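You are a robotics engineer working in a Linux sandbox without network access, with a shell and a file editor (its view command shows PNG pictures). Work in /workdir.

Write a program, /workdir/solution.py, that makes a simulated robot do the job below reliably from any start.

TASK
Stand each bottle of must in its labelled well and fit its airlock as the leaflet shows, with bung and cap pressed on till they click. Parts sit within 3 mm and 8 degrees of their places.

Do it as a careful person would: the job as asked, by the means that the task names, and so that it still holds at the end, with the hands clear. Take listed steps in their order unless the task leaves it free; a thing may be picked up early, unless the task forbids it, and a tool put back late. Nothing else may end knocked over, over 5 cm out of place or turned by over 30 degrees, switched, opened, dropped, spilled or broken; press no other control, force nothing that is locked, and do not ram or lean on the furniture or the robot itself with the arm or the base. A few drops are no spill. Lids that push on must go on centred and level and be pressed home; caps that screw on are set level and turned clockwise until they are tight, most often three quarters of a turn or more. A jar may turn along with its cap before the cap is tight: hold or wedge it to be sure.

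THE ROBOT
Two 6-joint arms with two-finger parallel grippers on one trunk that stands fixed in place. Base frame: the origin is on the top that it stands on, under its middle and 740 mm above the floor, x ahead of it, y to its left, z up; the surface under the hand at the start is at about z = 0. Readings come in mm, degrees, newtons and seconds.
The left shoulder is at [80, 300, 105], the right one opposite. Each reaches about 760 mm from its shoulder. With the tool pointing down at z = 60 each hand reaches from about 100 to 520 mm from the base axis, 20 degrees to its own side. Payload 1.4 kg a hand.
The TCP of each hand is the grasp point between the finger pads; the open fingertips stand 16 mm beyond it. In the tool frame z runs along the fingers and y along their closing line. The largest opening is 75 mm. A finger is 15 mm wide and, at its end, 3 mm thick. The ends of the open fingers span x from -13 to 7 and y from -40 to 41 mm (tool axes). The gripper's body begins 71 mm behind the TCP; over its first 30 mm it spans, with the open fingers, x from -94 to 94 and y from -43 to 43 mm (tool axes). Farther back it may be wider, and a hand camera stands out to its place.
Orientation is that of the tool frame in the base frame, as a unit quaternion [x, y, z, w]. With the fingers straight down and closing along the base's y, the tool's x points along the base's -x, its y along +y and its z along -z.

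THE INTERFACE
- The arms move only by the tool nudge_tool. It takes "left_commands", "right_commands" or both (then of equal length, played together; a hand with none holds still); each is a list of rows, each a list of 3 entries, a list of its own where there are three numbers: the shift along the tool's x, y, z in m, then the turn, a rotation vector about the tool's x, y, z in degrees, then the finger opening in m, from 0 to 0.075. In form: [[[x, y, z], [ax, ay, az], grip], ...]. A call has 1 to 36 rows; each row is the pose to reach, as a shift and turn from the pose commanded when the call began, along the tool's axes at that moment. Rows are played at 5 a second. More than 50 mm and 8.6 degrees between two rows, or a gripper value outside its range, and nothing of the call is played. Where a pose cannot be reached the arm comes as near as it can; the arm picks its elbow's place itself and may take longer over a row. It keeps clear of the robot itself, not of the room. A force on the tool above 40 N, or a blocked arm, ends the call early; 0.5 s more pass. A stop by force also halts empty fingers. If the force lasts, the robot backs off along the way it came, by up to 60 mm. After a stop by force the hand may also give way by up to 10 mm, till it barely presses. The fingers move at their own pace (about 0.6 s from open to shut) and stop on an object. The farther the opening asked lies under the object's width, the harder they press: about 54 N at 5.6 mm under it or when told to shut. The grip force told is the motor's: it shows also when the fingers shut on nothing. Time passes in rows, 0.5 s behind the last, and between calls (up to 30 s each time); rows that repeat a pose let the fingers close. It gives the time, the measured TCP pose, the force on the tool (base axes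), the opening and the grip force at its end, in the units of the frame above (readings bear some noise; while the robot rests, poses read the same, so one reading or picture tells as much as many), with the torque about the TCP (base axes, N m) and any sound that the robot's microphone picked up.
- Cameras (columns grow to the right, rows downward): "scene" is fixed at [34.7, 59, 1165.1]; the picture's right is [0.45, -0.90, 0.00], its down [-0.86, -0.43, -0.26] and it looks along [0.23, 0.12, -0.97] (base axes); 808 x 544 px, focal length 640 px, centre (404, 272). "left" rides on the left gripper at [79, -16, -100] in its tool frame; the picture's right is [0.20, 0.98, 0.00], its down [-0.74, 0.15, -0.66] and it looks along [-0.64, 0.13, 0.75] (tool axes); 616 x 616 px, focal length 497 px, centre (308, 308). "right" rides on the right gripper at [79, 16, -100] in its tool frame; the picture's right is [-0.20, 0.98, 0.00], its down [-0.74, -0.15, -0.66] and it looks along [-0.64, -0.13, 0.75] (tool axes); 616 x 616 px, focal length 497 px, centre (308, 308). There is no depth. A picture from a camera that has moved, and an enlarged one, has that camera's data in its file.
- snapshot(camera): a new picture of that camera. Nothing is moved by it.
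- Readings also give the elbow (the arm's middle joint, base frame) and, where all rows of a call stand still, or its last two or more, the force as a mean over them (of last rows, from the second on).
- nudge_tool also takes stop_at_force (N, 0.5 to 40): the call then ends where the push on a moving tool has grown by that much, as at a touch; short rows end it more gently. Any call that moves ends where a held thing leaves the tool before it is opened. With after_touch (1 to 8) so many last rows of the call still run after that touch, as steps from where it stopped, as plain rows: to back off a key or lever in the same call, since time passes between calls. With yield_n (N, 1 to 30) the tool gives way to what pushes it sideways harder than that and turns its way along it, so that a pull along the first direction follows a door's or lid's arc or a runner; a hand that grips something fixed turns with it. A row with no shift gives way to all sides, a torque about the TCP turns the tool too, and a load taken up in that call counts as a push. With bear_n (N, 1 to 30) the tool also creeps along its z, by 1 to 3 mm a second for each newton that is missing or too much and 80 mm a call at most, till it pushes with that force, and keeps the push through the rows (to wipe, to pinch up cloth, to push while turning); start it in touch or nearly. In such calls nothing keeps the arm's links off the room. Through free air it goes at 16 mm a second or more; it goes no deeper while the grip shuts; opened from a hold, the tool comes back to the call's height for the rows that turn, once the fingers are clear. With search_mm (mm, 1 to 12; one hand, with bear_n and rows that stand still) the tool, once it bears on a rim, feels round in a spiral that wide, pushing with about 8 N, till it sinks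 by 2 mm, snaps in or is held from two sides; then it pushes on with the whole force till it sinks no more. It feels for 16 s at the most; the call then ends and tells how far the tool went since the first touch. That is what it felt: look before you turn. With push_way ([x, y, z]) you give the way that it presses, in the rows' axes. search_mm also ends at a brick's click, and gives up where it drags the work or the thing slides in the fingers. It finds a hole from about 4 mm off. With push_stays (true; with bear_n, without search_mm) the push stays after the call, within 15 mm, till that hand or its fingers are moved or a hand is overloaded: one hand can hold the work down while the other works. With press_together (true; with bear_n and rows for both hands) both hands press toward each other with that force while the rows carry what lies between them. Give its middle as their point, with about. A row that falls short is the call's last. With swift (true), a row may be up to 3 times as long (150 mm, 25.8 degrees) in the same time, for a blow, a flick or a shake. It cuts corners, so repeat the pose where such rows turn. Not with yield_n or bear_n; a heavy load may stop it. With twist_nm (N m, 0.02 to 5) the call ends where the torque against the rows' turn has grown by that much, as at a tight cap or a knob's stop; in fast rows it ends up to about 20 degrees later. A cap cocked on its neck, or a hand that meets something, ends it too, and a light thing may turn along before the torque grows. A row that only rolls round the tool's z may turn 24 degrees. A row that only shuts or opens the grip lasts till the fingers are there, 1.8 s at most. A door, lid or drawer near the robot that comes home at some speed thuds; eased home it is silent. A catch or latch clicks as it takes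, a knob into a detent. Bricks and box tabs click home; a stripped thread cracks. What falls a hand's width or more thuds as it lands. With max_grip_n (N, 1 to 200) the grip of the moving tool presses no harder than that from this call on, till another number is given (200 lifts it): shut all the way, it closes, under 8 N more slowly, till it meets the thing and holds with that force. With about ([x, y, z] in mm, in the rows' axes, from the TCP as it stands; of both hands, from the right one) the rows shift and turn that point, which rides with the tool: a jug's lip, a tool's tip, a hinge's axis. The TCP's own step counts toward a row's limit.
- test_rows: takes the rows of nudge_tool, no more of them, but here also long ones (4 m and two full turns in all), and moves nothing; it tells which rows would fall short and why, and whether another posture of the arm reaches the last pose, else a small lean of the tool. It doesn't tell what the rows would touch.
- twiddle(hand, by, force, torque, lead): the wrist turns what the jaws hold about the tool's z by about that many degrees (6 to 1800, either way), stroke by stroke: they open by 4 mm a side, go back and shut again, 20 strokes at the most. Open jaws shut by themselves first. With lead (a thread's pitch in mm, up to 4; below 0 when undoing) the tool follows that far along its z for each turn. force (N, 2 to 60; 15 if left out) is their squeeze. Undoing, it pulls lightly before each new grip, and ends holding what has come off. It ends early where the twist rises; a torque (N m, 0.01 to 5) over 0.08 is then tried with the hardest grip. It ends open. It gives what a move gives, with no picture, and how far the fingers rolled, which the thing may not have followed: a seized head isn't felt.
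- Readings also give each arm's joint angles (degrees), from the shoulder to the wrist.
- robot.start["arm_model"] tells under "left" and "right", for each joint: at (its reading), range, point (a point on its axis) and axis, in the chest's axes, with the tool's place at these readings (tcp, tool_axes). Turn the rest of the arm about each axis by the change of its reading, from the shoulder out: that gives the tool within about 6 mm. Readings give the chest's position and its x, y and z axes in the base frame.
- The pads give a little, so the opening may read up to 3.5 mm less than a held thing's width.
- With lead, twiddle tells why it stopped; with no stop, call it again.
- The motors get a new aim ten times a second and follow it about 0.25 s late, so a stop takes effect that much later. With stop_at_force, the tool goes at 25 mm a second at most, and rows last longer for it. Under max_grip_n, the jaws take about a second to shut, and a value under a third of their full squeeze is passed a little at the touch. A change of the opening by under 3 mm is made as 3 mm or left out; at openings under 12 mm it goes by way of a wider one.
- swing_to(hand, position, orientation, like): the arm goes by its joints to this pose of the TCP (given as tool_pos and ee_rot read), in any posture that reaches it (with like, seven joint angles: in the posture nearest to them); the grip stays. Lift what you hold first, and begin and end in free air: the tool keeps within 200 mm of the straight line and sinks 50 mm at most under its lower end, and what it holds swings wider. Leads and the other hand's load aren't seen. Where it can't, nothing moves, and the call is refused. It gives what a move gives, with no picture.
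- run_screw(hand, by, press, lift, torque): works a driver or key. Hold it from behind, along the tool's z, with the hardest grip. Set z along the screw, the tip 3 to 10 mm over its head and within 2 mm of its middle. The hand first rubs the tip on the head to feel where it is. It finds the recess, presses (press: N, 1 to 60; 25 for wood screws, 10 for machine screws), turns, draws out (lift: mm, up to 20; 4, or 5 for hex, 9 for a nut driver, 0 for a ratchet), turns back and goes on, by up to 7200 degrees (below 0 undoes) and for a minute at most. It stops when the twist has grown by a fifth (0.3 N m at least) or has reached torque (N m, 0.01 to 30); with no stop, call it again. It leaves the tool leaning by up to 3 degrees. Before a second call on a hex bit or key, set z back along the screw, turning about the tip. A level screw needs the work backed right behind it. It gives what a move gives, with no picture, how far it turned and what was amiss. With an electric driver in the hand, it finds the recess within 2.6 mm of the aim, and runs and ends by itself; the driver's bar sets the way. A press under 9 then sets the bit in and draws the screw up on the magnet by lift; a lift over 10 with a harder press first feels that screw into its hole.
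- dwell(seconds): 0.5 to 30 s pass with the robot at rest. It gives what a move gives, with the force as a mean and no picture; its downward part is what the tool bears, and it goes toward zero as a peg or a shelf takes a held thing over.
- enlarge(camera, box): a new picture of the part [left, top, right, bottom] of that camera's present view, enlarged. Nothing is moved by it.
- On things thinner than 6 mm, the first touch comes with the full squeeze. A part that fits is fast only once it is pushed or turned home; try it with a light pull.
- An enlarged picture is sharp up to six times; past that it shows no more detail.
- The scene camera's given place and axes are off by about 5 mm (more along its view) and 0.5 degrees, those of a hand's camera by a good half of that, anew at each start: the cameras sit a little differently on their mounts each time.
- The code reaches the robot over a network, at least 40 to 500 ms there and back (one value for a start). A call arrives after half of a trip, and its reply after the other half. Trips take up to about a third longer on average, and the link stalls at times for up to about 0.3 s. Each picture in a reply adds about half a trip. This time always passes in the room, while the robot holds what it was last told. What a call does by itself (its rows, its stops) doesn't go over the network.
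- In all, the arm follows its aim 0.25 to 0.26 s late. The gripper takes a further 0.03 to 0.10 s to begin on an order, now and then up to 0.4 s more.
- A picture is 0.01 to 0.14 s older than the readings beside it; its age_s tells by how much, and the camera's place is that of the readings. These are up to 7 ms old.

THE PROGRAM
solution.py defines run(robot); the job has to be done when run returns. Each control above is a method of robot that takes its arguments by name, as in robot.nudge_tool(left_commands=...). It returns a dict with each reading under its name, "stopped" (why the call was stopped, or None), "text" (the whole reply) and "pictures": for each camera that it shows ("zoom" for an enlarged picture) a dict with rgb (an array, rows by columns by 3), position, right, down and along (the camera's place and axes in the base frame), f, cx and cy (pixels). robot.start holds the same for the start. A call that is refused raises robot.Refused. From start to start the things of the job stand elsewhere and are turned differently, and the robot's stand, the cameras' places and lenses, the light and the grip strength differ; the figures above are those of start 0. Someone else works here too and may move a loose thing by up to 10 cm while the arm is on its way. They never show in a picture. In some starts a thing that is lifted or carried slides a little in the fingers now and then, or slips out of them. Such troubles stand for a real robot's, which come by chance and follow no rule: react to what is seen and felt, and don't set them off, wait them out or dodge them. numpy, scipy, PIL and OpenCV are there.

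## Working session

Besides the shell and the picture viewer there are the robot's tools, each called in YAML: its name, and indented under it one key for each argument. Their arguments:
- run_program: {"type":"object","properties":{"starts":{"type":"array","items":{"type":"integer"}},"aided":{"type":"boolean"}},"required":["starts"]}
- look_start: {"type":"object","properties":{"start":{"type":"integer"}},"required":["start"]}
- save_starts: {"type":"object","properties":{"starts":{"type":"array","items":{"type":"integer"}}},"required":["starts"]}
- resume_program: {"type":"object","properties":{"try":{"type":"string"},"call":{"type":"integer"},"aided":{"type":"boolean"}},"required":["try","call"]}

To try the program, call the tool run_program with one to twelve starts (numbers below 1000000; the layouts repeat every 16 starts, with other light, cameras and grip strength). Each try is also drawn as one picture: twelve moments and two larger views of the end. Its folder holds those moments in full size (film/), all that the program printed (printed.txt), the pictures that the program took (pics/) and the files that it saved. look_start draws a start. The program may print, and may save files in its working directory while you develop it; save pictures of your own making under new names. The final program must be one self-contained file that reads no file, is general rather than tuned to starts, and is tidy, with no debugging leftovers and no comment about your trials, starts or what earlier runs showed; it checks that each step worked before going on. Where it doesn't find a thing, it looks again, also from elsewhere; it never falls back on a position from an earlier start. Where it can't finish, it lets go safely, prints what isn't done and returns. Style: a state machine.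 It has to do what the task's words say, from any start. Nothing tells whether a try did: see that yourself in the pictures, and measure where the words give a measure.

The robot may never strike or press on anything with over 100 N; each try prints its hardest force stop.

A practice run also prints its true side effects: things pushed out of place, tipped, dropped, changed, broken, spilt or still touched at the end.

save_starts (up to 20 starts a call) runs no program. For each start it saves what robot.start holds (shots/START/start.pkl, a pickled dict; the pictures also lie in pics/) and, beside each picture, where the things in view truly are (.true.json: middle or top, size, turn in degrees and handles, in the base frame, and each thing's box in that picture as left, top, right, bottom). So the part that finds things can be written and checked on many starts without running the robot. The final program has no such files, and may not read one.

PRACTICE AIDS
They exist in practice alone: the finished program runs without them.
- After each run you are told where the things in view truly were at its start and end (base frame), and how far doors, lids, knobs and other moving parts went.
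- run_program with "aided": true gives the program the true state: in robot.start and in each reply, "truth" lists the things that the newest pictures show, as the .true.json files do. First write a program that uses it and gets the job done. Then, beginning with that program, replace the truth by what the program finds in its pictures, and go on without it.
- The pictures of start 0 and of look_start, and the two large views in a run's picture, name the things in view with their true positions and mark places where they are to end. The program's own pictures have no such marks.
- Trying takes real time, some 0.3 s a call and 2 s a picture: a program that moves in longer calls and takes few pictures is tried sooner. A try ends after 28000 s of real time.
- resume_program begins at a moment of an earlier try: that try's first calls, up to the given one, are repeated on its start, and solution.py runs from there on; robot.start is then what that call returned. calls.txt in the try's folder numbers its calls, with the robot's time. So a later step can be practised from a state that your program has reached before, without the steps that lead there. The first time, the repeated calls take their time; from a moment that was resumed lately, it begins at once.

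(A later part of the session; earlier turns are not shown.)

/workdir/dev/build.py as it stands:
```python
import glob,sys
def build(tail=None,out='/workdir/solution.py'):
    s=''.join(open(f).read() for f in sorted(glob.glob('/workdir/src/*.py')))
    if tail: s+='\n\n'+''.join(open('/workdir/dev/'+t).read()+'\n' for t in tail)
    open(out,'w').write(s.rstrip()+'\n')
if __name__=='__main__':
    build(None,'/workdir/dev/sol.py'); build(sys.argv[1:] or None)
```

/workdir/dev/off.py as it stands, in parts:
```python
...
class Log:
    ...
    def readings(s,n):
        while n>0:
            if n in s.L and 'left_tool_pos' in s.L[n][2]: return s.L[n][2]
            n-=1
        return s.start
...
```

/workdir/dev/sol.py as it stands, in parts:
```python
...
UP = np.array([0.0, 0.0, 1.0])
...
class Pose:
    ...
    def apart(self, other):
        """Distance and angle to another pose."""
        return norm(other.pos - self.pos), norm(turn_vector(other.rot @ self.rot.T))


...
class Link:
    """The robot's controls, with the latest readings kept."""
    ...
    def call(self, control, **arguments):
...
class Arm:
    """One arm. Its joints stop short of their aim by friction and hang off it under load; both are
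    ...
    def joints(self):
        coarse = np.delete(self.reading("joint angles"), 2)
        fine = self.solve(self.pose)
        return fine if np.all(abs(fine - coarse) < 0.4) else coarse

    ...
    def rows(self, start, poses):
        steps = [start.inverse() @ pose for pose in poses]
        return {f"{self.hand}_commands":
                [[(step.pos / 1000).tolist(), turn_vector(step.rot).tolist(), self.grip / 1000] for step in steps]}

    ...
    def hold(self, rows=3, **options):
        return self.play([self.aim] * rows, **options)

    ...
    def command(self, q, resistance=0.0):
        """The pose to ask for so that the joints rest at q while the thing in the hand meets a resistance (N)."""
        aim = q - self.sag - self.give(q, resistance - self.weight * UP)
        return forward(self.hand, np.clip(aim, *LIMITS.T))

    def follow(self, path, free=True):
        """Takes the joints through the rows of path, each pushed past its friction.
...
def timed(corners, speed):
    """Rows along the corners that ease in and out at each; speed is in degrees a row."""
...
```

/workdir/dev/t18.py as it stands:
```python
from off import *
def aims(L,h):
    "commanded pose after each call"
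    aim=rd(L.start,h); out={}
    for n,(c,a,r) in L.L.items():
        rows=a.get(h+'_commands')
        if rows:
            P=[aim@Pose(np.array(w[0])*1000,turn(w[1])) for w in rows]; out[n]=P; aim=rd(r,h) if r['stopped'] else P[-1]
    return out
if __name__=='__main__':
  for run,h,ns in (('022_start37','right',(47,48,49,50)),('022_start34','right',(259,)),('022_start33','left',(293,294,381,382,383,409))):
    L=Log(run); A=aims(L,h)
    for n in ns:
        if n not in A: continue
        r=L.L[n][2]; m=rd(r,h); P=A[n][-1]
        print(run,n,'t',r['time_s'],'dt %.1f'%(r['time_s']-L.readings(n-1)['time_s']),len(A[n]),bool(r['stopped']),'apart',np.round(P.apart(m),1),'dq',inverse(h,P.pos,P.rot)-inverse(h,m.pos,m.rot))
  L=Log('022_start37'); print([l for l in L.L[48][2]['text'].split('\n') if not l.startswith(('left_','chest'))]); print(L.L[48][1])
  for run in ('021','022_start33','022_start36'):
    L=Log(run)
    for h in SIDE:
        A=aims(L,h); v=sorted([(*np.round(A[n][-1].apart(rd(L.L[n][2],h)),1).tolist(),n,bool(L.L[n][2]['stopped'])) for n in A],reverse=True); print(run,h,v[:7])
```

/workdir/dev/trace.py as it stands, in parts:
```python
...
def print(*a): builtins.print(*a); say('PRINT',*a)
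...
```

```bash
cd /workdir && cat > dev/t19.py <<'E'
from t18 import *
for run in ('022_start37','022_start34'):
    L=Log(run)
    for n,(c,a,r) in L.L.items():
        if c=='nudge_tool' and (n<49 if '37' in run else n>243):
            h='left' if 'left_commands' in a else 'right'
            print(run[-2:],n,h[0],len(a[h+'_commands']),'dt %.1f'%(r['time_s']-L.readings(n-1)['time_s']),np.delete(r['left_joint angles'],2),np.delete(r['right_joint angles'],2),r['left_tool_pos'],bool(r['stopped']))
E
python3 dev/t19.py
```

```text
37 9 l 10 dt 9.6 [ 0.5 -9.6 86.8 59.  89.1  0.6] [ 0.5 26.3 71.8 83.2 89.2  0.7] [395.8, 294.4, 274.3] False
37 11 l 19 dt 5.3 [ -0.1 -16.3  35.9  49.6  90.5  -0.5] [ 0.5 26.3 71.8 83.2 89.2  0.7] [271.8, 301.9, 653.5] False
37 13 r 10 dt 3.5 [  0.1 -16.3  36.2  49.6  90.5  -0.5] [ 0.3 -8.1 84.2 61.3 88.6  0.6] [273.5, 301.7, 652.1] False
37 15 r 28 dt 7.1 [  0.1 -16.3  36.2  49.6  90.5  -0.5] [ -0.9 -60.5 159.7 -69.6  89.7   0.2] [274.0, 301.6, 651.8] False
37 21 l 31 dt 12.5 [ 25.3 -29.  134.3 -70.   89.9   0.7] [ -0.9 -60.5 159.8 -69.6  89.7   0.3] [348.3, 162.9, 499.6] False
37 27 r 13 dt 8.4 [ 25.2 -29.  134.3 -70.   89.9   0.7] [  0.7 -29.2 135.8 -70.3  90.2  -0.6] [348.5, 163.2, 499.3] False
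37 33 r 25 dt 10.8 [ 25.2 -29.  134.4 -70.   89.9   0.7] [  0.  -15.2  59.5  -9.9  89.8   0.9] [348.4, 162.8, 499.0] False
37 44 l 31 dt 17.0 [  0.2 -14.8  34.7  50.2  89.7  -0.6] [  0.2 -15.2  59.5  -9.8  89.8   0.7] [280.6, 298.8, 651.3] False
37 45 r 32 dt 7.4 [  0.1 -14.8  34.7  50.2  89.7  -0.5] [ 67.1 -27.8 113.5  71.1 101.9  -9.6] [280.5, 299.2, 651.4] False
37 47 r 35 dt 9.2 [  0.1 -14.8  34.7  50.2  89.7  -0.5] [  0.1 -60.1 160.1 -70.4  90.5   0.6] [280.4, 299.1, 651.5] True
37 48 r 2 dt 1.8 [  0.1 -14.8  34.7  50.2  89.7  -0.6] [  0.1 -60.1 160.1 -70.4  90.5   0.6] [280.4, 299.1, 651.5] True
34 244 r 26 dt 5.9 [ 34.  -29.2 111.3  48.6  87.4  -2.1] [  0.3 -16.2  36.9  49.2  89.9   0.6] [288.0, 138.8, 238.5] False
34 250 l 30 dt 11.2 [62.1 32.9 59.9 37.7 92.   1.3] [  0.5 -16.2  36.9  49.2  90.    0.6] [328.4, -197.3, 185.6] False
34 252 l 11 dt 4.1 [61.6 32.9 68.  30.6 90.3  2.5] [  0.5 -16.1  36.9  49.2  90.    0.6] [328.1, -198.8, 146.6] False
34 253 l 8 dt 2.2 [61.7 32.9 70.4 26.4 90.5  2.5] [  0.5 -16.1  36.9  49.2  90.    0.6] [330.9, -204.4, 141.3] False
34 254 l 4 dt 1.5 [61.7 33.  70.5 26.5 90.5  2.4] [  0.5 -16.1  36.9  49.2  90.    0.6] [330.9, -204.0, 139.9] False
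34 255 l 2 dt 1.2 [61.7 33.  70.5 26.5 90.5  2.4] [  0.5 -16.1  36.9  49.2  90.    0.6] [330.9, -203.9, 139.8] False
34 256 l 2 dt 1.0 [61.7 33.  70.5 26.5 90.5  2.4] [  0.6 -16.1  36.9  49.2  90.    0.6] [330.9, -203.9, 139.7] False
34 257 l 13 dt 3.3 [61.7 19.8 80.1 31.8 90.5  2.3] [  0.6 -16.1  36.9  49.2  90.    0.6] [301.9, -150.7, 177.7] False
34 258 l 30 dt 6.7 [ -0.6 -61.3 159.6 -69.4  89.4   0.3] [  0.6 -16.1  37.   49.2  90.    0.6] [254.0, 300.0, 444.9] False
34 259 r 6 dt 2.5 [ -0.6 -61.3 159.6 -69.4  89.4   0.3] [  0.4 -14.8  34.5  49.7  89.9   0.1] [254.0, 299.8, 445.0] True
```

```bash
cd /workdir && cat > dev/x4.py <<'E'
def run(robot):
    link=Link(robot); L,R=Arm(link,'left'),Arm(link,'right')
    def go(a,dq,tag):
        try: a.follow(timed([a.joints,a.joints+dq],4.0)) if np.any(dq) else a.hold(2); s='ok'
        except Setback as e: s='BLOCK'
        builtins.print(tag,s,L.joints.round(1),R.joints.round(1))
    z=np.zeros(6); e=np.eye(6)
    go(R,z,'hold R'); go(L,z,'hold L'); go(L,10*e[2],'L elbow+10'); go(R,z,'hold R'); go(L,-10*e[2],'L back'); go(R,z,'hold R')
    go(R,4*e[3],'R wrist+4'); go(R,z,'hold R'); go(R,-4*e[3],'R back'); go(R,-4*e[2],'R elbow-4'); go(R,z,'hold R'); go(R,10*e[1],'R sh+10'); go(R,8*e[2],'R elbow+8'); go(R,z,'hold')
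    go(R,-14*e[1],'R sh-14'); go(R,z,'hold')
E
python3 dev/build.py devlog.py x4.py
```

```text
(no output)
```

resume_program:
  try: "022_start37"
  call: 48

```text
start 37: the program ran to its end; ended at 126 s after 16 calls; force stops 0; side effects: none; picture: runs/027_start37/film.png
truly, at the start (base frame, mm): bottle holder middle [256.0, -52.0, 19.0], turned -20.0 degrees; plum must bottle middle [207.0, 289.0, 71.0], turned 127.0 degrees; airlock cup middle [236.0, -277.0, 32.0], turned 98.0 degrees; airlock bell middle [276.0, -183.0, 17.0], turned -92.0 degrees; grape must bottle middle [443.0, 400.0, 71.0], turned -159.0 degrees; airlock cup middle [208.0, -399.0, 32.0], turned -6.0 degrees; airlock bell middle [544.0, -444.0, 17.0], turned -109.0 degrees; quince must bottle middle [197.0, 110.0, 71.0], turned 112.0 degrees; airlock cup middle [150.0, -275.0, 32.0], turned 118.0 degrees; airlock bell middle [318.0, -234.0, 17.0], turned -7.0 degrees; rubber bung middle [403.0, 198.0, 14.0], turned 34.0 degrees; airlock cap middle [286.0, -535.0, 12.0], turned -93.0 degrees; rubber bung middle [317.0, 132.0, 14.0], turned -2.0 degrees; airlock cap middle [305.0, -453.0, 12.0], turned 156.0 degrees; rubber bung middle [400.0, 125.0, 14.0], turned -81.0 degrees; airlock cap middle [351.0, -357.0, 12.0], turned 36.0 degrees
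truly, at the end (base frame, mm): bottle holder middle [256.0, -52.0, 19.0], turned -20.0 degrees; plum must bottle middle [207.0, 289.0, 71.0], turned 127.0 degrees; airlock cup middle [236.0, -277.0, 32.0], turned 98.0 degrees; airlock bell middle [276.0, -183.0, 17.0], turned -92.0 degrees; grape must bottle middle [443.0, 400.0, 71.0], turned -159.0 degrees; airlock bell middle [544.0, -444.0, 17.0], turned -109.0 degrees; quince must bottle middle [197.0, 110.0, 71.0], turned 112.0 degrees; airlock cup middle [150.0, -275.0, 32.0], turned 118.0 degrees; airlock bell middle [318.0, -234.0, 17.0], turned -7.0 degrees; rubber bung middle [403.0, 198.0, 14.0], turned 34.0 degrees; airlock cap middle [286.0, -535.0, 12.0], turned -93.0 degrees; rubber bung middle [317.0, 132.0, 14.0], turned -2.0 degrees; airlock cap middle [305.0, -453.0, 12.0], turned 156.0 degrees; rubber bung middle [400.0, 125.0, 14.0], turned -81.0 degrees; airlock cap middle [351.0, -357.0, 12.0], turned 36.0 degrees
hold R BLOCK [  0.1 -14.8  34.7  50.2  89.7  -0.6] [  0.1 -60.2 160.1 -70.2  90.5   0.6]
hold L ok [  0.1 -14.8  34.7  50.2  89.7  -0.6] [  0.1 -60.2 160.1 -70.2  90.5   0.6]
L elbow+10 ok [  1.  -14.7  44.5  50.9  90.8  -1. ] [  0.1 -60.2 160.1 -70.2  90.5   0.6]
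hold R BLOCK [  0.9 -14.6  44.5  51.   90.5  -0.9] [  0.1 -60.2 160.1 -70.2  90.5   0.6]
L back ok [  3.  -14.5  34.3  51.2  92.3  -1.5] [  0.1 -60.2 160.1 -70.2  90.5   0.6]
hold R BLOCK [  2.9 -14.6  34.6  51.   92.1  -1.4] [  0.1 -60.2 160.1 -70.2  90.5   0.6]
R wrist+4 ok [  2.9 -14.6  34.6  51.1  92.1  -1.4] [ -0.5 -60.2 160.1 -66.6  90.4   1. ]
hold R ok [  2.9 -14.6  34.6  51.   92.1  -1.4] [ -0.6 -60.1 160.2 -66.8  90.3   1.2]
R back ok [  2.9 -14.6  34.6  51.   92.1  -1.4] [ -0.6 -60.1 160.  -70.2  90.5   1.2]
R elbow-4 ok [  2.9 -14.6  34.6  51.   92.1  -1.4] [ -0.6 -60.6 156.6 -69.7  90.5   1.3]
hold R ok [  2.9 -14.6  34.6  51.   92.1  -1.4] [ -0.7 -60.6 156.5 -69.7  90.5   1.4]
R sh+10 ok [  2.9 -14.6  34.6  51.   92.1  -1.4] [ -0.7 -50.  155.5 -69.2  90.7   1.5]
R elbow+8 ok [  2.9 -14.6  34.6  51.   92.1  -1.4] [ -0.7 -50.3 163.  -70.   90.6   1.4]
hold ok [  2.9 -14.6  34.6  51.   92.1  -1.4] [ -0.7 -50.2 163.  -70.1  90.6   1.4]
R sh-14 ok [  2.9 -14.6  34.6  51.   92.1  -1.4] [ -0.8 -64.8 163.8 -70.7  90.4   1.7]
hold ok [  2.9 -14.6  34.6  51.   92.1  -1.4] [ -0.6 -64.7 163.8 -70.7  90.4   1.7]
```

```bash
cd /workdir && cat > dev/x4.py <<'E'
def run(robot):
    link=Link(robot); a=Arm(link,'left'); q=a.joints
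    a.lever=np.array([0,0,11.7]); a.grip=0; a.weight=0.1
    a.aim=a.command(q,15*UP)
    for F in (18,21,24,27,30,33):
        fs=list(np.linspace(15,F,int((F-15)/3)+1))[1:]; P=[a.command(q,f*UP) for f in fs+[F]*4+fs[::-1][1:]+[15]*2]
        r=link.call('nudge_tool',**a.rows(a.aim,P))
        builtins.print(F,'far %.0f'%P[len(fs)].apart(a.pose)[0],r['stopped'],r.get('heard'),r['left_contact_force'],r['left_tool_pos'],r['time_s'])
        if r['stopped'] or r.get('heard'): break
E
python3 dev/build.py devlog.py x4.py
```

```text
(no output)
```

resume_program:
  try: "022_start33"
  call: 382

```text
start 33: the program ran to its end; ended at 796 s after 2 calls; force stops 0; side effects: airlock bung is still touched; picture: runs/028_start33/film.png
truly, at the start (base frame, mm): bottle holder middle [299.0, 87.0, 19.0], turned -93.0 degrees; plum must bottle middle [414.0, 304.0, 71.0], turned 143.0 degrees; airlock cup middle [505.0, -76.0, 32.0], turned -90.0 degrees; airlock bell middle [419.0, 96.0, 17.0], turned -128.0 degrees; grape must bottle middle [282.0, 395.0, 71.0], turned 95.0 degrees; airlock cup middle [115.0, -55.0, 32.0], turned -158.0 degrees; airlock bell middle [192.0, -140.0, 17.0], turned 176.0 degrees; quince must bottle middle [496.0, -1.0, 71.0], turned -112.0 degrees; airlock cup middle [344.0, -215.0, 32.0], turned -52.0 degrees; airlock bell middle [535.0, -265.0, 17.0], turned 41.0 degrees; rubber bung middle [619.0, 239.0, 14.0], turned 113.0 degrees; airlock cap middle [358.0, -460.0, 12.0], turned 32.0 degrees; rubber bung middle [187.0, 185.0, 14.0], turned -158.0 degrees; airlock cap middle [406.0, -106.0, 12.0], turned 30.0 degrees; airlock cap middle [290.0, -308.0, 12.0], turned -162.0 degrees; airlock holder middle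 [440.0, -270.0, 15.0], turned -90.0 degrees
truly, at the end (base frame, mm): bottle holder middle [299.0, 87.0, 19.0], turned -93.0 degrees; plum must bottle middle [303.0, 182.0, 81.0], turned 116.0 degrees; airlock cup middle [505.0, -76.0, 32.0], turned -90.0 degrees; airlock bell middle [419.0, 96.0, 17.0], turned -128.0 degrees; grape must bottle middle [298.0, 85.0, 81.0], turned 37.0 degrees; airlock cup middle [115.0, -55.0, 32.0], turned -158.0 degrees; airlock bell middle [192.0, -140.0, 17.0], turned 176.0 degrees; airlock cup middle [344.0, -215.0, 32.0], turned -52.0 degrees; airlock bell middle [535.0, -265.0, 17.0], turned 41.0 degrees; rubber bung middle [295.0, -8.0, 150.0], turned 113.0 degrees; airlock cap middle [358.0, -460.0, 12.0], turned 32.0 degrees; rubber bung middle [303.0, 182.0, 150.0], turned -96.0 degrees; airlock cap middle [406.0, -106.0, 12.0], turned 30.0 degrees; rubber bung middle [298.0, 85.0, 150.0], turned 84.0 degrees; airlock cap middle [290.0, -308.0, 12.0], turned -162.0 degrees; airlock holder middle [440.0, -270.0, 15.0], turned -90.0 degrees
18 far 137 None None [0.5, -0.2, 14.5] [289.2, -4.5, 173.7] 792.7
21 far 158 None snap [1.1, -0.4, 13.7] [289.0, -4.3, 173.3] 795.4
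```

```bash
cd /workdir && cat > dev/lg.sh <<'E'
#!/bin/bash
# lg.sh run from to : compact log
awk -v a=$2 -v b=$3 '{n=substr($1,2)+0} n>=a && n<=b' /workdir/runs/$1*/dev.txt | grep -v -E "    trim|${4:-    fit}|  offset|stops so far: [0-9]+'\]|map \+  -  missing|  wells|STATE (release|choose)" | sed 's/opening/o/g; s/  */ /g; s/\[ /[/g; s/ is not to be seen where it should be/ unseen/; s/PRINT Setback in/!!/; s/STATE //' | cut -c1-170 | tr '\n' '|'; echo
E
chmod +x dev/lg.sh; grep -n "heard" runs/022_start3[2-9]/dev.txt | grep -v snap | cut -c1-140; dev/lg.sh 022_start33 236 275; dev/lg.sh 022_start33 520 560; grep -E "map \+.*(plum|cup~)" runs/022_start32/dev.txt | cut -c1-150 | tail -12
```

```text
[241] MOVE bung [615. 240. 14.] left tilt 35 cost 0.2+0.1 -> plum [297. 183. 136.]|[241] fetch t=499|[248] !! fetch: the bung unseen|[248] back_off t=522|[256] map + bung(668,192)0.81 - bung(614,240) missing []|[256] MOVE bung [181. 185. 14.] left tilt 28 cost 1.4+0.1 -> plum [297. 182. 136.]|[256] fetch t=532|[275] shut 25.5 22.7 lever [0.27 -0. 12.37]|
[540] !! fetch: the cup unseen|[540] back_off t=1099|[549] map + cup~(389,-197)0.68 - cup(338,-218) missing []|[549] MOVE cup [108. -56. 32.] left tilt 42 cost 2.7+0.8 -> plum [298. 182. 144.]|[549] fetch t=1112|
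[987]   map +  -  missing ['plum']
[991]   map +  -  missing ['plum']
[996]   map +  -  missing ['plum']
[998]   map +  -  missing ['plum']
[1002]   map +  -  missing ['plum']
[1004]   map +  -  missing ['plum']
[1007]   map +  -  missing ['plum']
[1012]   map + cup~(526,-255)0.29 - cup(547,-271) missing ['plum']
[1018]   map +  -  missing ['plum']
[1024]   map +  - bell(396,-267) missing ['plum', 'bell']
[1030]   map +  -  missing ['plum', 'bell']
[1036]   map + cup~(99,-43)0.27 - cup(526,-255) missing ['plum', 'bell']
```

```bash
cd /workdir && ls && wc -l src/* && cat src/10_base.py src/20_kin.py src/30_arm.py
```

```text
dev
pics
runs
shots
solution.py
src
start0
v
   119 src/10_base.py
   109 src/20_kin.py
   183 src/30_arm.py
   242 src/40_shapes.py
   341 src/50_vision.py
    76 src/60_cameras.py
   186 src/70_plan.py
    92 src/75_grasp.py
   192 src/77_world.py
   143 src/78_choose.py
   350 src/80_hand.py
   315 src/90_job.py
  2348 total
"""Stand three bottles of must in their labelled wells and fit their airlocks.

The scene camera gives a rough map of the table. Every grasp and every fit is then steered by the
hand's own camera, which finds the outlines of the known parts. Lengths are in mm; angles are in
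degrees unless a helper says otherwise.
"""
import copy
import itertools
from dataclasses import dataclass, field

import cv2
import numpy as np
from scipy.ndimage import grey_dilation
from scipy.sparse.csgraph import dijkstra
from scipy.spatial.transform import Rotation

UP = np.array([0.0, 0.0, 1.0])


# ---------------------------------------------------------------------------------------------
# Geometry
# ---------------------------------------------------------------------------------------------

def norm(v):
    return np.linalg.norm(v, axis=-1)


def unit(v):
    v = np.asarray(v, float)
    return v / np.maximum(norm(v), 1e-12)[..., None]


def wrap(angle):
    return (angle + 180.0) % 360.0 - 180.0


def heading(v):
    return np.degrees(np.arctan2(v[1], v[0]))


def level(azimuth):
    """The horizontal unit vector with this heading."""
    return np.array([np.cos(np.radians(azimuth)), np.sin(np.radians(azimuth)), 0.0 * azimuth])


def angle_between(a, b):
    return np.degrees(np.arccos(np.clip(unit(a) @ unit(b), -1.0, 1.0)))


def about(axis, angle):
    """Rotation matrices about the coordinate axis 0, 1 or 2, for one angle or an array of them."""
    c, s = np.cos(np.radians(angle)), np.sin(np.radians(angle))
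    i, j = (axis + 1) % 3, (axis + 2) % 3
    rot = np.zeros(np.shape(angle) + (3, 3))
    rot[..., axis, axis] = 1.0
    rot[..., i, i], rot[..., i, j], rot[..., j, i], rot[..., j, j] = c, -s, s, c
    return rot


def turn(vector):
    return Rotation.from_rotvec(vector, degrees=True).as_matrix()


def turn_vector(rot):
    return Rotation.from_matrix(rot).as_rotvec(degrees=True)


def aligning(a, b):
    """The least rotation that takes the direction a to b."""
    axis = np.cross(unit(a), unit(b))
    if norm(axis) < 1e-9:
        axis = np.cross(a, [0.6, 0.8, 0.0])
    return turn(unit(axis) * angle_between(a, b))


@dataclass
class Pose:
    pos: np.ndarray
    rot: np.ndarray = field(default_factory=lambda: np.eye(3))

    @property
    def axis(self):
        return self.rot[:, 2]

    def apply(self, points):
        return np.asarray(points, float) @ self.rot.T + self.pos

    def local(self, points):
        return (np.asarray(points, float) - self.pos) @ self.rot

    def along(self, distance):
        return self.pos + distance * self.axis

    def inverse(self):
        return Pose(-self.pos @ self.rot, self.rot.T)

    def __matmul__(self, other):
        return Pose(self.apply(other.pos), self.rot @ other.rot)

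    def shifted(self, shift):
        return Pose(self.pos + shift, self.rot)

    def turned(self, rot, centre):
        return Pose(centre + rot @ (self.pos - centre), rot @ self.rot)

    def towards(self, other, share):
        return Pose(self.pos + share * (other.pos - self.pos),
                    turn(share * turn_vector(other.rot @ self.rot.T)) @ self.rot)

    def apart(self, other):
        """Distance and angle to another pose."""
        return norm(other.pos - self.pos), norm(turn_vector(other.rot @ self.rot.T))


def tool_rot(azimuth, tilt):
    """Fingers leaning by tilt from straight down towards azimuth, their closing line level."""
    return about(2, azimuth) @ about(1, 180.0 - np.asarray(tilt, float))


# ---------------------------------------------------------------------------------------------
# The robot's kinematics and shape
# ---------------------------------------------------------------------------------------------

SIDE = {"left": 1.0, "right": -1.0}
OTHER = {"left": "right", "right": "left"}
LIMITS = np.array([[-148, 173], [-88, 118], [2, 175], [-88, 88], [2, 178], [-118, 118]], float)
SHOULDER_OUT, UPPER_ARM, WRIST = 20.0, 264.0, 74.1
FOREARM = np.array([-60.0, 0.0, 245.0])
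HAND = np.array([44.0, 0.0, 166.2])
FINGERTIP = np.array([7.0, 0.0, 16.0])
WIDE_OPEN = 75.0


def arm_root(hand):
    return np.array([60.0, 300.0 * SIDE[hand], 105.0])


def links(hand, q):
    """Origins and axes of upper arm, forearm, wrist and tool, for joint angles of shape (..., 6)."""
    q, side = np.asarray(q, float), SIDE[hand]
    trunk = about(2, -side * q[..., 0])
    upper = trunk @ about(1, q[..., 1])
    fore = upper @ about(1, q[..., 2])
    wrist = fore @ about(1, q[..., 3])
    tool = wrist @ about(0, -side * (q[..., 4] - 90.0)) @ about(2, -side * q[..., 5])
    shoulder = arm_root(hand) + SHOULDER_OUT * trunk[..., 0]
    elbow = shoulder + UPPER_ARM * upper[..., 2]
    pivot = elbow + fore @ FOREARM
    tcp = pivot + WRIST * wrist[..., 2] + tool @ HAND
    return (shoulder, upper), (elbow, fore), (pivot, wrist), (tcp, tool)


def forward(hand, q):
    return Pose(*links(hand, q)[3])


def inverse(hand, pos, rot):
    """Joint angles for tool poses of any leading shape; NaN where the arm is too short."""
    side = SIDE[hand]
    reach = pos - rot @ HAND - arm_root(hand)
    yaw = np.degrees(np.arctan2(reach[..., 1], reach[..., 0]))
    flat = about(2, -yaw) @ rot
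    pitch = np.degrees(np.arctan2(flat[..., 0, 2], flat[..., 2, 2])) % 360.0
    rest = about(1, -pitch) @ flat
    out = norm(reach[..., :2]) - SHOULDER_OUT - WRIST * np.sin(np.radians(pitch))
    high = reach[..., 2] - WRIST * np.cos(np.radians(pitch))
    fore = norm(FOREARM)
    cosine = (out ** 2 + high ** 2 - UPPER_ARM ** 2 - fore ** 2) / (2 * UPPER_ARM * fore)
    bend = np.arccos(np.where(abs(cosine) <= 1, cosine, np.nan))
    shoulder = np.degrees(np.arctan2(out, high)
                          - np.arctan2(fore * np.sin(bend), UPPER_ARM + fore * np.cos(bend)))
    elbow = np.degrees(bend + np.arctan2(-FOREARM[0], FOREARM[2]))
    return np.stack([-side * yaw, shoulder, elbow, pitch - shoulder - elbow,
                     90.0 - side * np.degrees(np.arctan2(-rest[..., 1, 2], rest[..., 2, 2])),
                     -side * np.degrees(np.arctan2(-rest[..., 0, 1], rest[..., 0, 0]))], -1)


def joint_room(q):
    """Degrees left to the nearest joint limit; a nearly straight elbow counts as a limit."""
    room = np.minimum(q - LIMITS[:, 0], LIMITS[:, 1] - q).min(-1)
    return np.nan_to_num(np.minimum(room, (q[..., 2] - 26.0) / 2), nan=-99.0)


def jacobian(hand, q):
    """Shift (mm) and turn (degrees) of the tool for one degree of each joint."""
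    here = forward(hand, q)
    pos, rot = links(hand, q + 0.01 * np.eye(6))[3]
    return np.hstack([pos - here.pos, turn_vector(rot @ here.rot.T)]).T / 0.01


def beads(start, end, count):
    """A row of balls (x, y, z, radius) from one ball to another."""
    return np.linspace(np.array(start, float), np.array(end, float), count)


def hand_balls(hand, opening):
    """Balls that cover gripper and camera, in tool axes; the fingers' come first."""
    balls = []
    for sign in (1, -1):
        y = opening / 2
        finger = np.vstack([beads([-1, y + 1.5, 11, 5], [-1, y + 4, -8, 8], 4),
                            beads([-6, y + 8, -20, 11], [-10, y + 22, -54, 19], 3),
                            beads([-17, y + 4, -6, 7], [-48, y + 13, -38, 14], 4),
                            beads([-42, y + 24, -60, 19], [-84, y + 22, -63, 20], 2)])
        balls.append(finger * [1, sign, 1, 1])
    balls += [beads([x, -36, -80, 20], [x, 36, -80, 20], 4) for x in (-10, -44, -78)]
    side = -16 * SIDE[hand]
    balls += [beads([-44, 0, -110, 33], [-44, 0, -166, 35], 3), [[-80, 0, -102, 22]],
              beads([5, side / 4, -112, 9], [58, side, -108, 9], 4), [[83, side, -105, 20]]]
    return np.vstack(balls)


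FINGER_BALLS, HAND_BALLS = 26, 47
ARM_BALLS = (beads([0, 0, 60, 40], [0, 0, 264, 48], 6),
             np.vstack([[[-35, 0, 15, 50], [-72, -26, 0, 36], [-72, 26, 0, 36]],
                        beads([-60, 0, 55, 40], [-60, 0, 245, 42], 6)]),
             np.array([[-38, 0, 74, 38], [-78, 0, 74, 38], [0, 0, 35, 40]], float))


def body_balls(hand, q, tool_balls):
    """Centres (..., n, 3) and radii (n) of the balls of a hand, followed by those of its arm."""
    frames = links(hand, q)
    groups = list(zip((frames[3],) + frames[:3], (tool_balls,) + ARM_BALLS))
    centres = [origin[..., None, :] + balls[:, :3] @ np.swapaxes(axes, -1, -2)
               for (origin, axes), balls in groups]
    return np.concatenate(centres, -2), np.concatenate([balls[:, 3] for _, balls in groups])


# ---------------------------------------------------------------------------------------------
# Moving the arms
# ---------------------------------------------------------------------------------------------

class Setback(Exception):
    """A step did not work out; the job looks again and takes it up anew."""


class Link:
    """The robot's controls, with the latest readings kept."""

    def __init__(self, robot):
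        self.robot = robot
        self.readings = robot.start
        self.clicks = 0

    def call(self, control, **arguments):
        try:
            reply = getattr(self.robot, control)(**arguments)
        except self.robot.Refused as refusal:
            raise Setback(f"{control} was refused: {refusal}") from refusal
        if "left_tool_pos" in reply:
            self.readings = reply
        self.clicks += any(sound in str(reply.get("heard")) for sound in ("snap", "click"))
        return reply

    def picture(self, camera, box=None):
        if box is None:
            return self.call("snapshot", camera=camera)["pictures"][camera]
        return self.call("enlarge", camera=camera, box=[int(b) for b in box])["pictures"]["zoom"]


class Arm:
    """One arm. Its joints stop short of their aim by friction and hang off it under load; both are
    learnt from the readings and added to the commands."""

    FRICTION = np.array([0.4, 0.8, 0.65, 0.9, 0.55, 0.7])
    SCATTER = np.array([0.1, 0.2, 0.28, 0.15, 0.1, 0.1])
    STIFFNESS = np.array([80.0, 80.0, 80.0, 10.0, 10.0, 10.0]) * 1000 * np.radians(1) ** 2
    ROWS = 36

    def __init__(self, link, hand):
        self.link, self.hand = link, hand
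        self.aim = self.pose
        self.grip = WIDE_OPEN
        self.sag = np.zeros(6)
        self.weight, self.lever = 0.0, np.zeros(3)
        self.friction = self.FRICTION.copy()
        self.doubt = np.tile(np.diag([0.5, 0.04]), (6, 1, 1))

    def reading(self, name):
        return self.link.readings[f"{self.hand}_{name}"]

    @property
    def pose(self):
        return Pose(np.array(self.reading("tool_pos")), Rotation.from_quat(self.reading("ee_rot")).as_matrix())

    @property
    def joints(self):
        coarse = np.delete(self.reading("joint angles"), 2)
        fine = self.solve(self.pose)
        return fine if np.all(abs(fine - coarse) < 0.4) else coarse

    @property
    def opening(self):
        return self.reading("opening")

    def solve(self, pose):
        return inverse(self.hand, pose.pos, pose.rot)

    def rows(self, start, poses):
        steps = [start.inverse() @ pose for pose in poses]
        return {f"{self.hand}_commands":
                [[(step.pos / 1000).tolist(), turn_vector(step.rot).tolist(), self.grip / 1000] for step in steps]}

    def play(self, poses, **options):
        """Commands the poses in turn. Returns the last reply; raises if the arm is stopped."""
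        path, last = [], self.aim
        for pose in poses:
            distance, angle = last.apart(pose)
            count = int(max(distance / 45, angle / 8)) + 1
            path += [last.towards(pose, (k + 1) / count) for k in range(count)]
            last = pose
        for first in range(0, len(path), self.ROWS):
            chunk = path[first:first + self.ROWS]
            reply = self.link.call("nudge_tool", **self.rows(self.aim, chunk), **options)
            self.aim = chunk[-1]
            if reply["stopped"] or "out of reach" in reply["text"]:
                self.aim = self.command(self.joints)
                self.doubt[:, 0, 0] += 2.0
                raise Setback(f"the {self.hand} arm was stopped: {reply['stopped'] or 'out of reach'}")
        return reply

    def hold(self, rows=3, **options):
        return self.play([self.aim] * rows, **options)

    def set_grip(self, opening, **options):
        self.grip = float(np.clip(opening, 0.0, WIDE_OPEN))
        return self.hold(2, **options)

    def carry(self, weight):
        """Bears this weight (N) from the next command on."""
        self.doubt[1:4, 0, 0] += 0.2 * abs(weight - self.weight)
        self.weight = weight

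    def give(self, q, force):
        """How far the joints yield to a force on the thing in the hand."""
        slopes = jacobian(self.hand, q)
        moment = np.cross(forward(self.hand, q).rot @ self.lever, force)
        return (force @ slopes[:3] + moment @ np.radians(slopes[3:])) / self.STIFFNESS

    def command(self, q, resistance=0.0):
        """The pose to ask for so that the joints rest at q while the thing in the hand meets a resistance (N)."""
        aim = q - self.sag - self.give(q, resistance - self.weight * UP)
        return forward(self.hand, np.clip(aim, *LIMITS.T))

    def follow(self, path, free=True):
        """Takes the joints through the rows of path, each pushed past its friction.
        free: nothing is touched on the way, so that the miss at its end may be learnt from."""
        path = np.asarray(path)
        start = self.joints
        steps = np.diff(np.vstack([start, path]), axis=0)
        ways = np.zeros_like(steps)
        for k, step in enumerate(steps):
            ways[k] = np.where(abs(step) > 0.02, np.sign(step), ways[k - 1] if k else 0.0)
        ways *= abs(path - start).max(0) > 0.06
        aims = list(path + ways * self.friction)
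        aims += [aims[-1]] * 3 + [path[-1]]
        reply = self.play([self.command(q) for q in aims])
        if free:
            self.learn(ways[-1], self.joints - path[-1], abs(steps).sum(0).max())
        return reply

    def learn(self, ways, miss, travel):
        """A Kalman step on each moved joint's sag and friction."""
        self.doubt += np.diag([0.002 + min(0.02 * travel, 0.5) ** 2, 0.001])
        for j in np.flatnonzero(ways):
            sense = np.array([1.0, -ways[j]])
            gain = self.doubt[j] @ sense / (sense @ self.doubt[j] @ sense + self.SCATTER[j] ** 2)
            change = gain * np.clip(miss[j], -4.0, 4.0)
            self.sag[j] = np.clip(self.sag[j] + change[0], -8.0, 8.0)
            self.friction[j] = np.clip(self.friction[j] + change[1], 0.1, 2.5)
            self.doubt[j] -= np.outer(gain, sense @ self.doubt[j])

    def line(self, goal, step=12.0):
        """Joint rows for a straight move of the tool that eases in and out."""
        here = self.pose
        distance, angle = here.apart(goal)
        count = int(1.3 * max(distance / step, 4 * angle / step)) + 1
        shares = 0.5 - 0.5 * np.cos(np.pi * np.arange(1, count + 1) / count)
        path = np.array([self.solve(here.towards(goal, share)) for share in shares])
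        if not (abs(np.clip(path, *LIMITS.T) - path) < 2.0).all():
            raise Setback(f"the {self.hand} arm cannot reach along that line")
        return path

    def glide(self, goal, step=12.0, free=True):
        return self.follow(self.line(goal, step), free)

    def trim(self, point, goal, free=True):
        """Brings a point of the tool closer to goal. Each joint that moves adds its own scatter, so as
        few of them move as will do."""
        weights = np.array([1.0, 1.0, 0.35, 0.4, 0.4, 0.2])
        for _ in range(3):
            q, tool = self.joints, self.pose
            slopes = jacobian(self.hand, q)
            slopes[:3] += np.cross(np.radians(slopes[3:]).T, tool.rot @ point).T
            slopes, miss = weights[:, None] * slopes, weights * np.append(goal - tool.apply(point), np.zeros(3))
            best, change = miss @ miss - 0.15, None
            for size in (1, 2, 3):
                for moved in map(list, itertools.combinations(range(5), size)):
                    step = np.zeros(6)
                    step[moved] = np.linalg.lstsq(slopes[:, moved], miss, rcond=None)[0]
                    left = np.square(slopes @ step - miss).sum() + np.square(slopes[:, moved] * self.SCATTER[moved]).sum() / 2
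                    if left < best and joint_room(q + step) > -0.5:
                        best, change = left, step
            if change is None:
                return
            self.follow([q + change], free)

    def bear(self, q, resistance=0.0):
        return self.play([self.command(q, resistance)] * 4)
```

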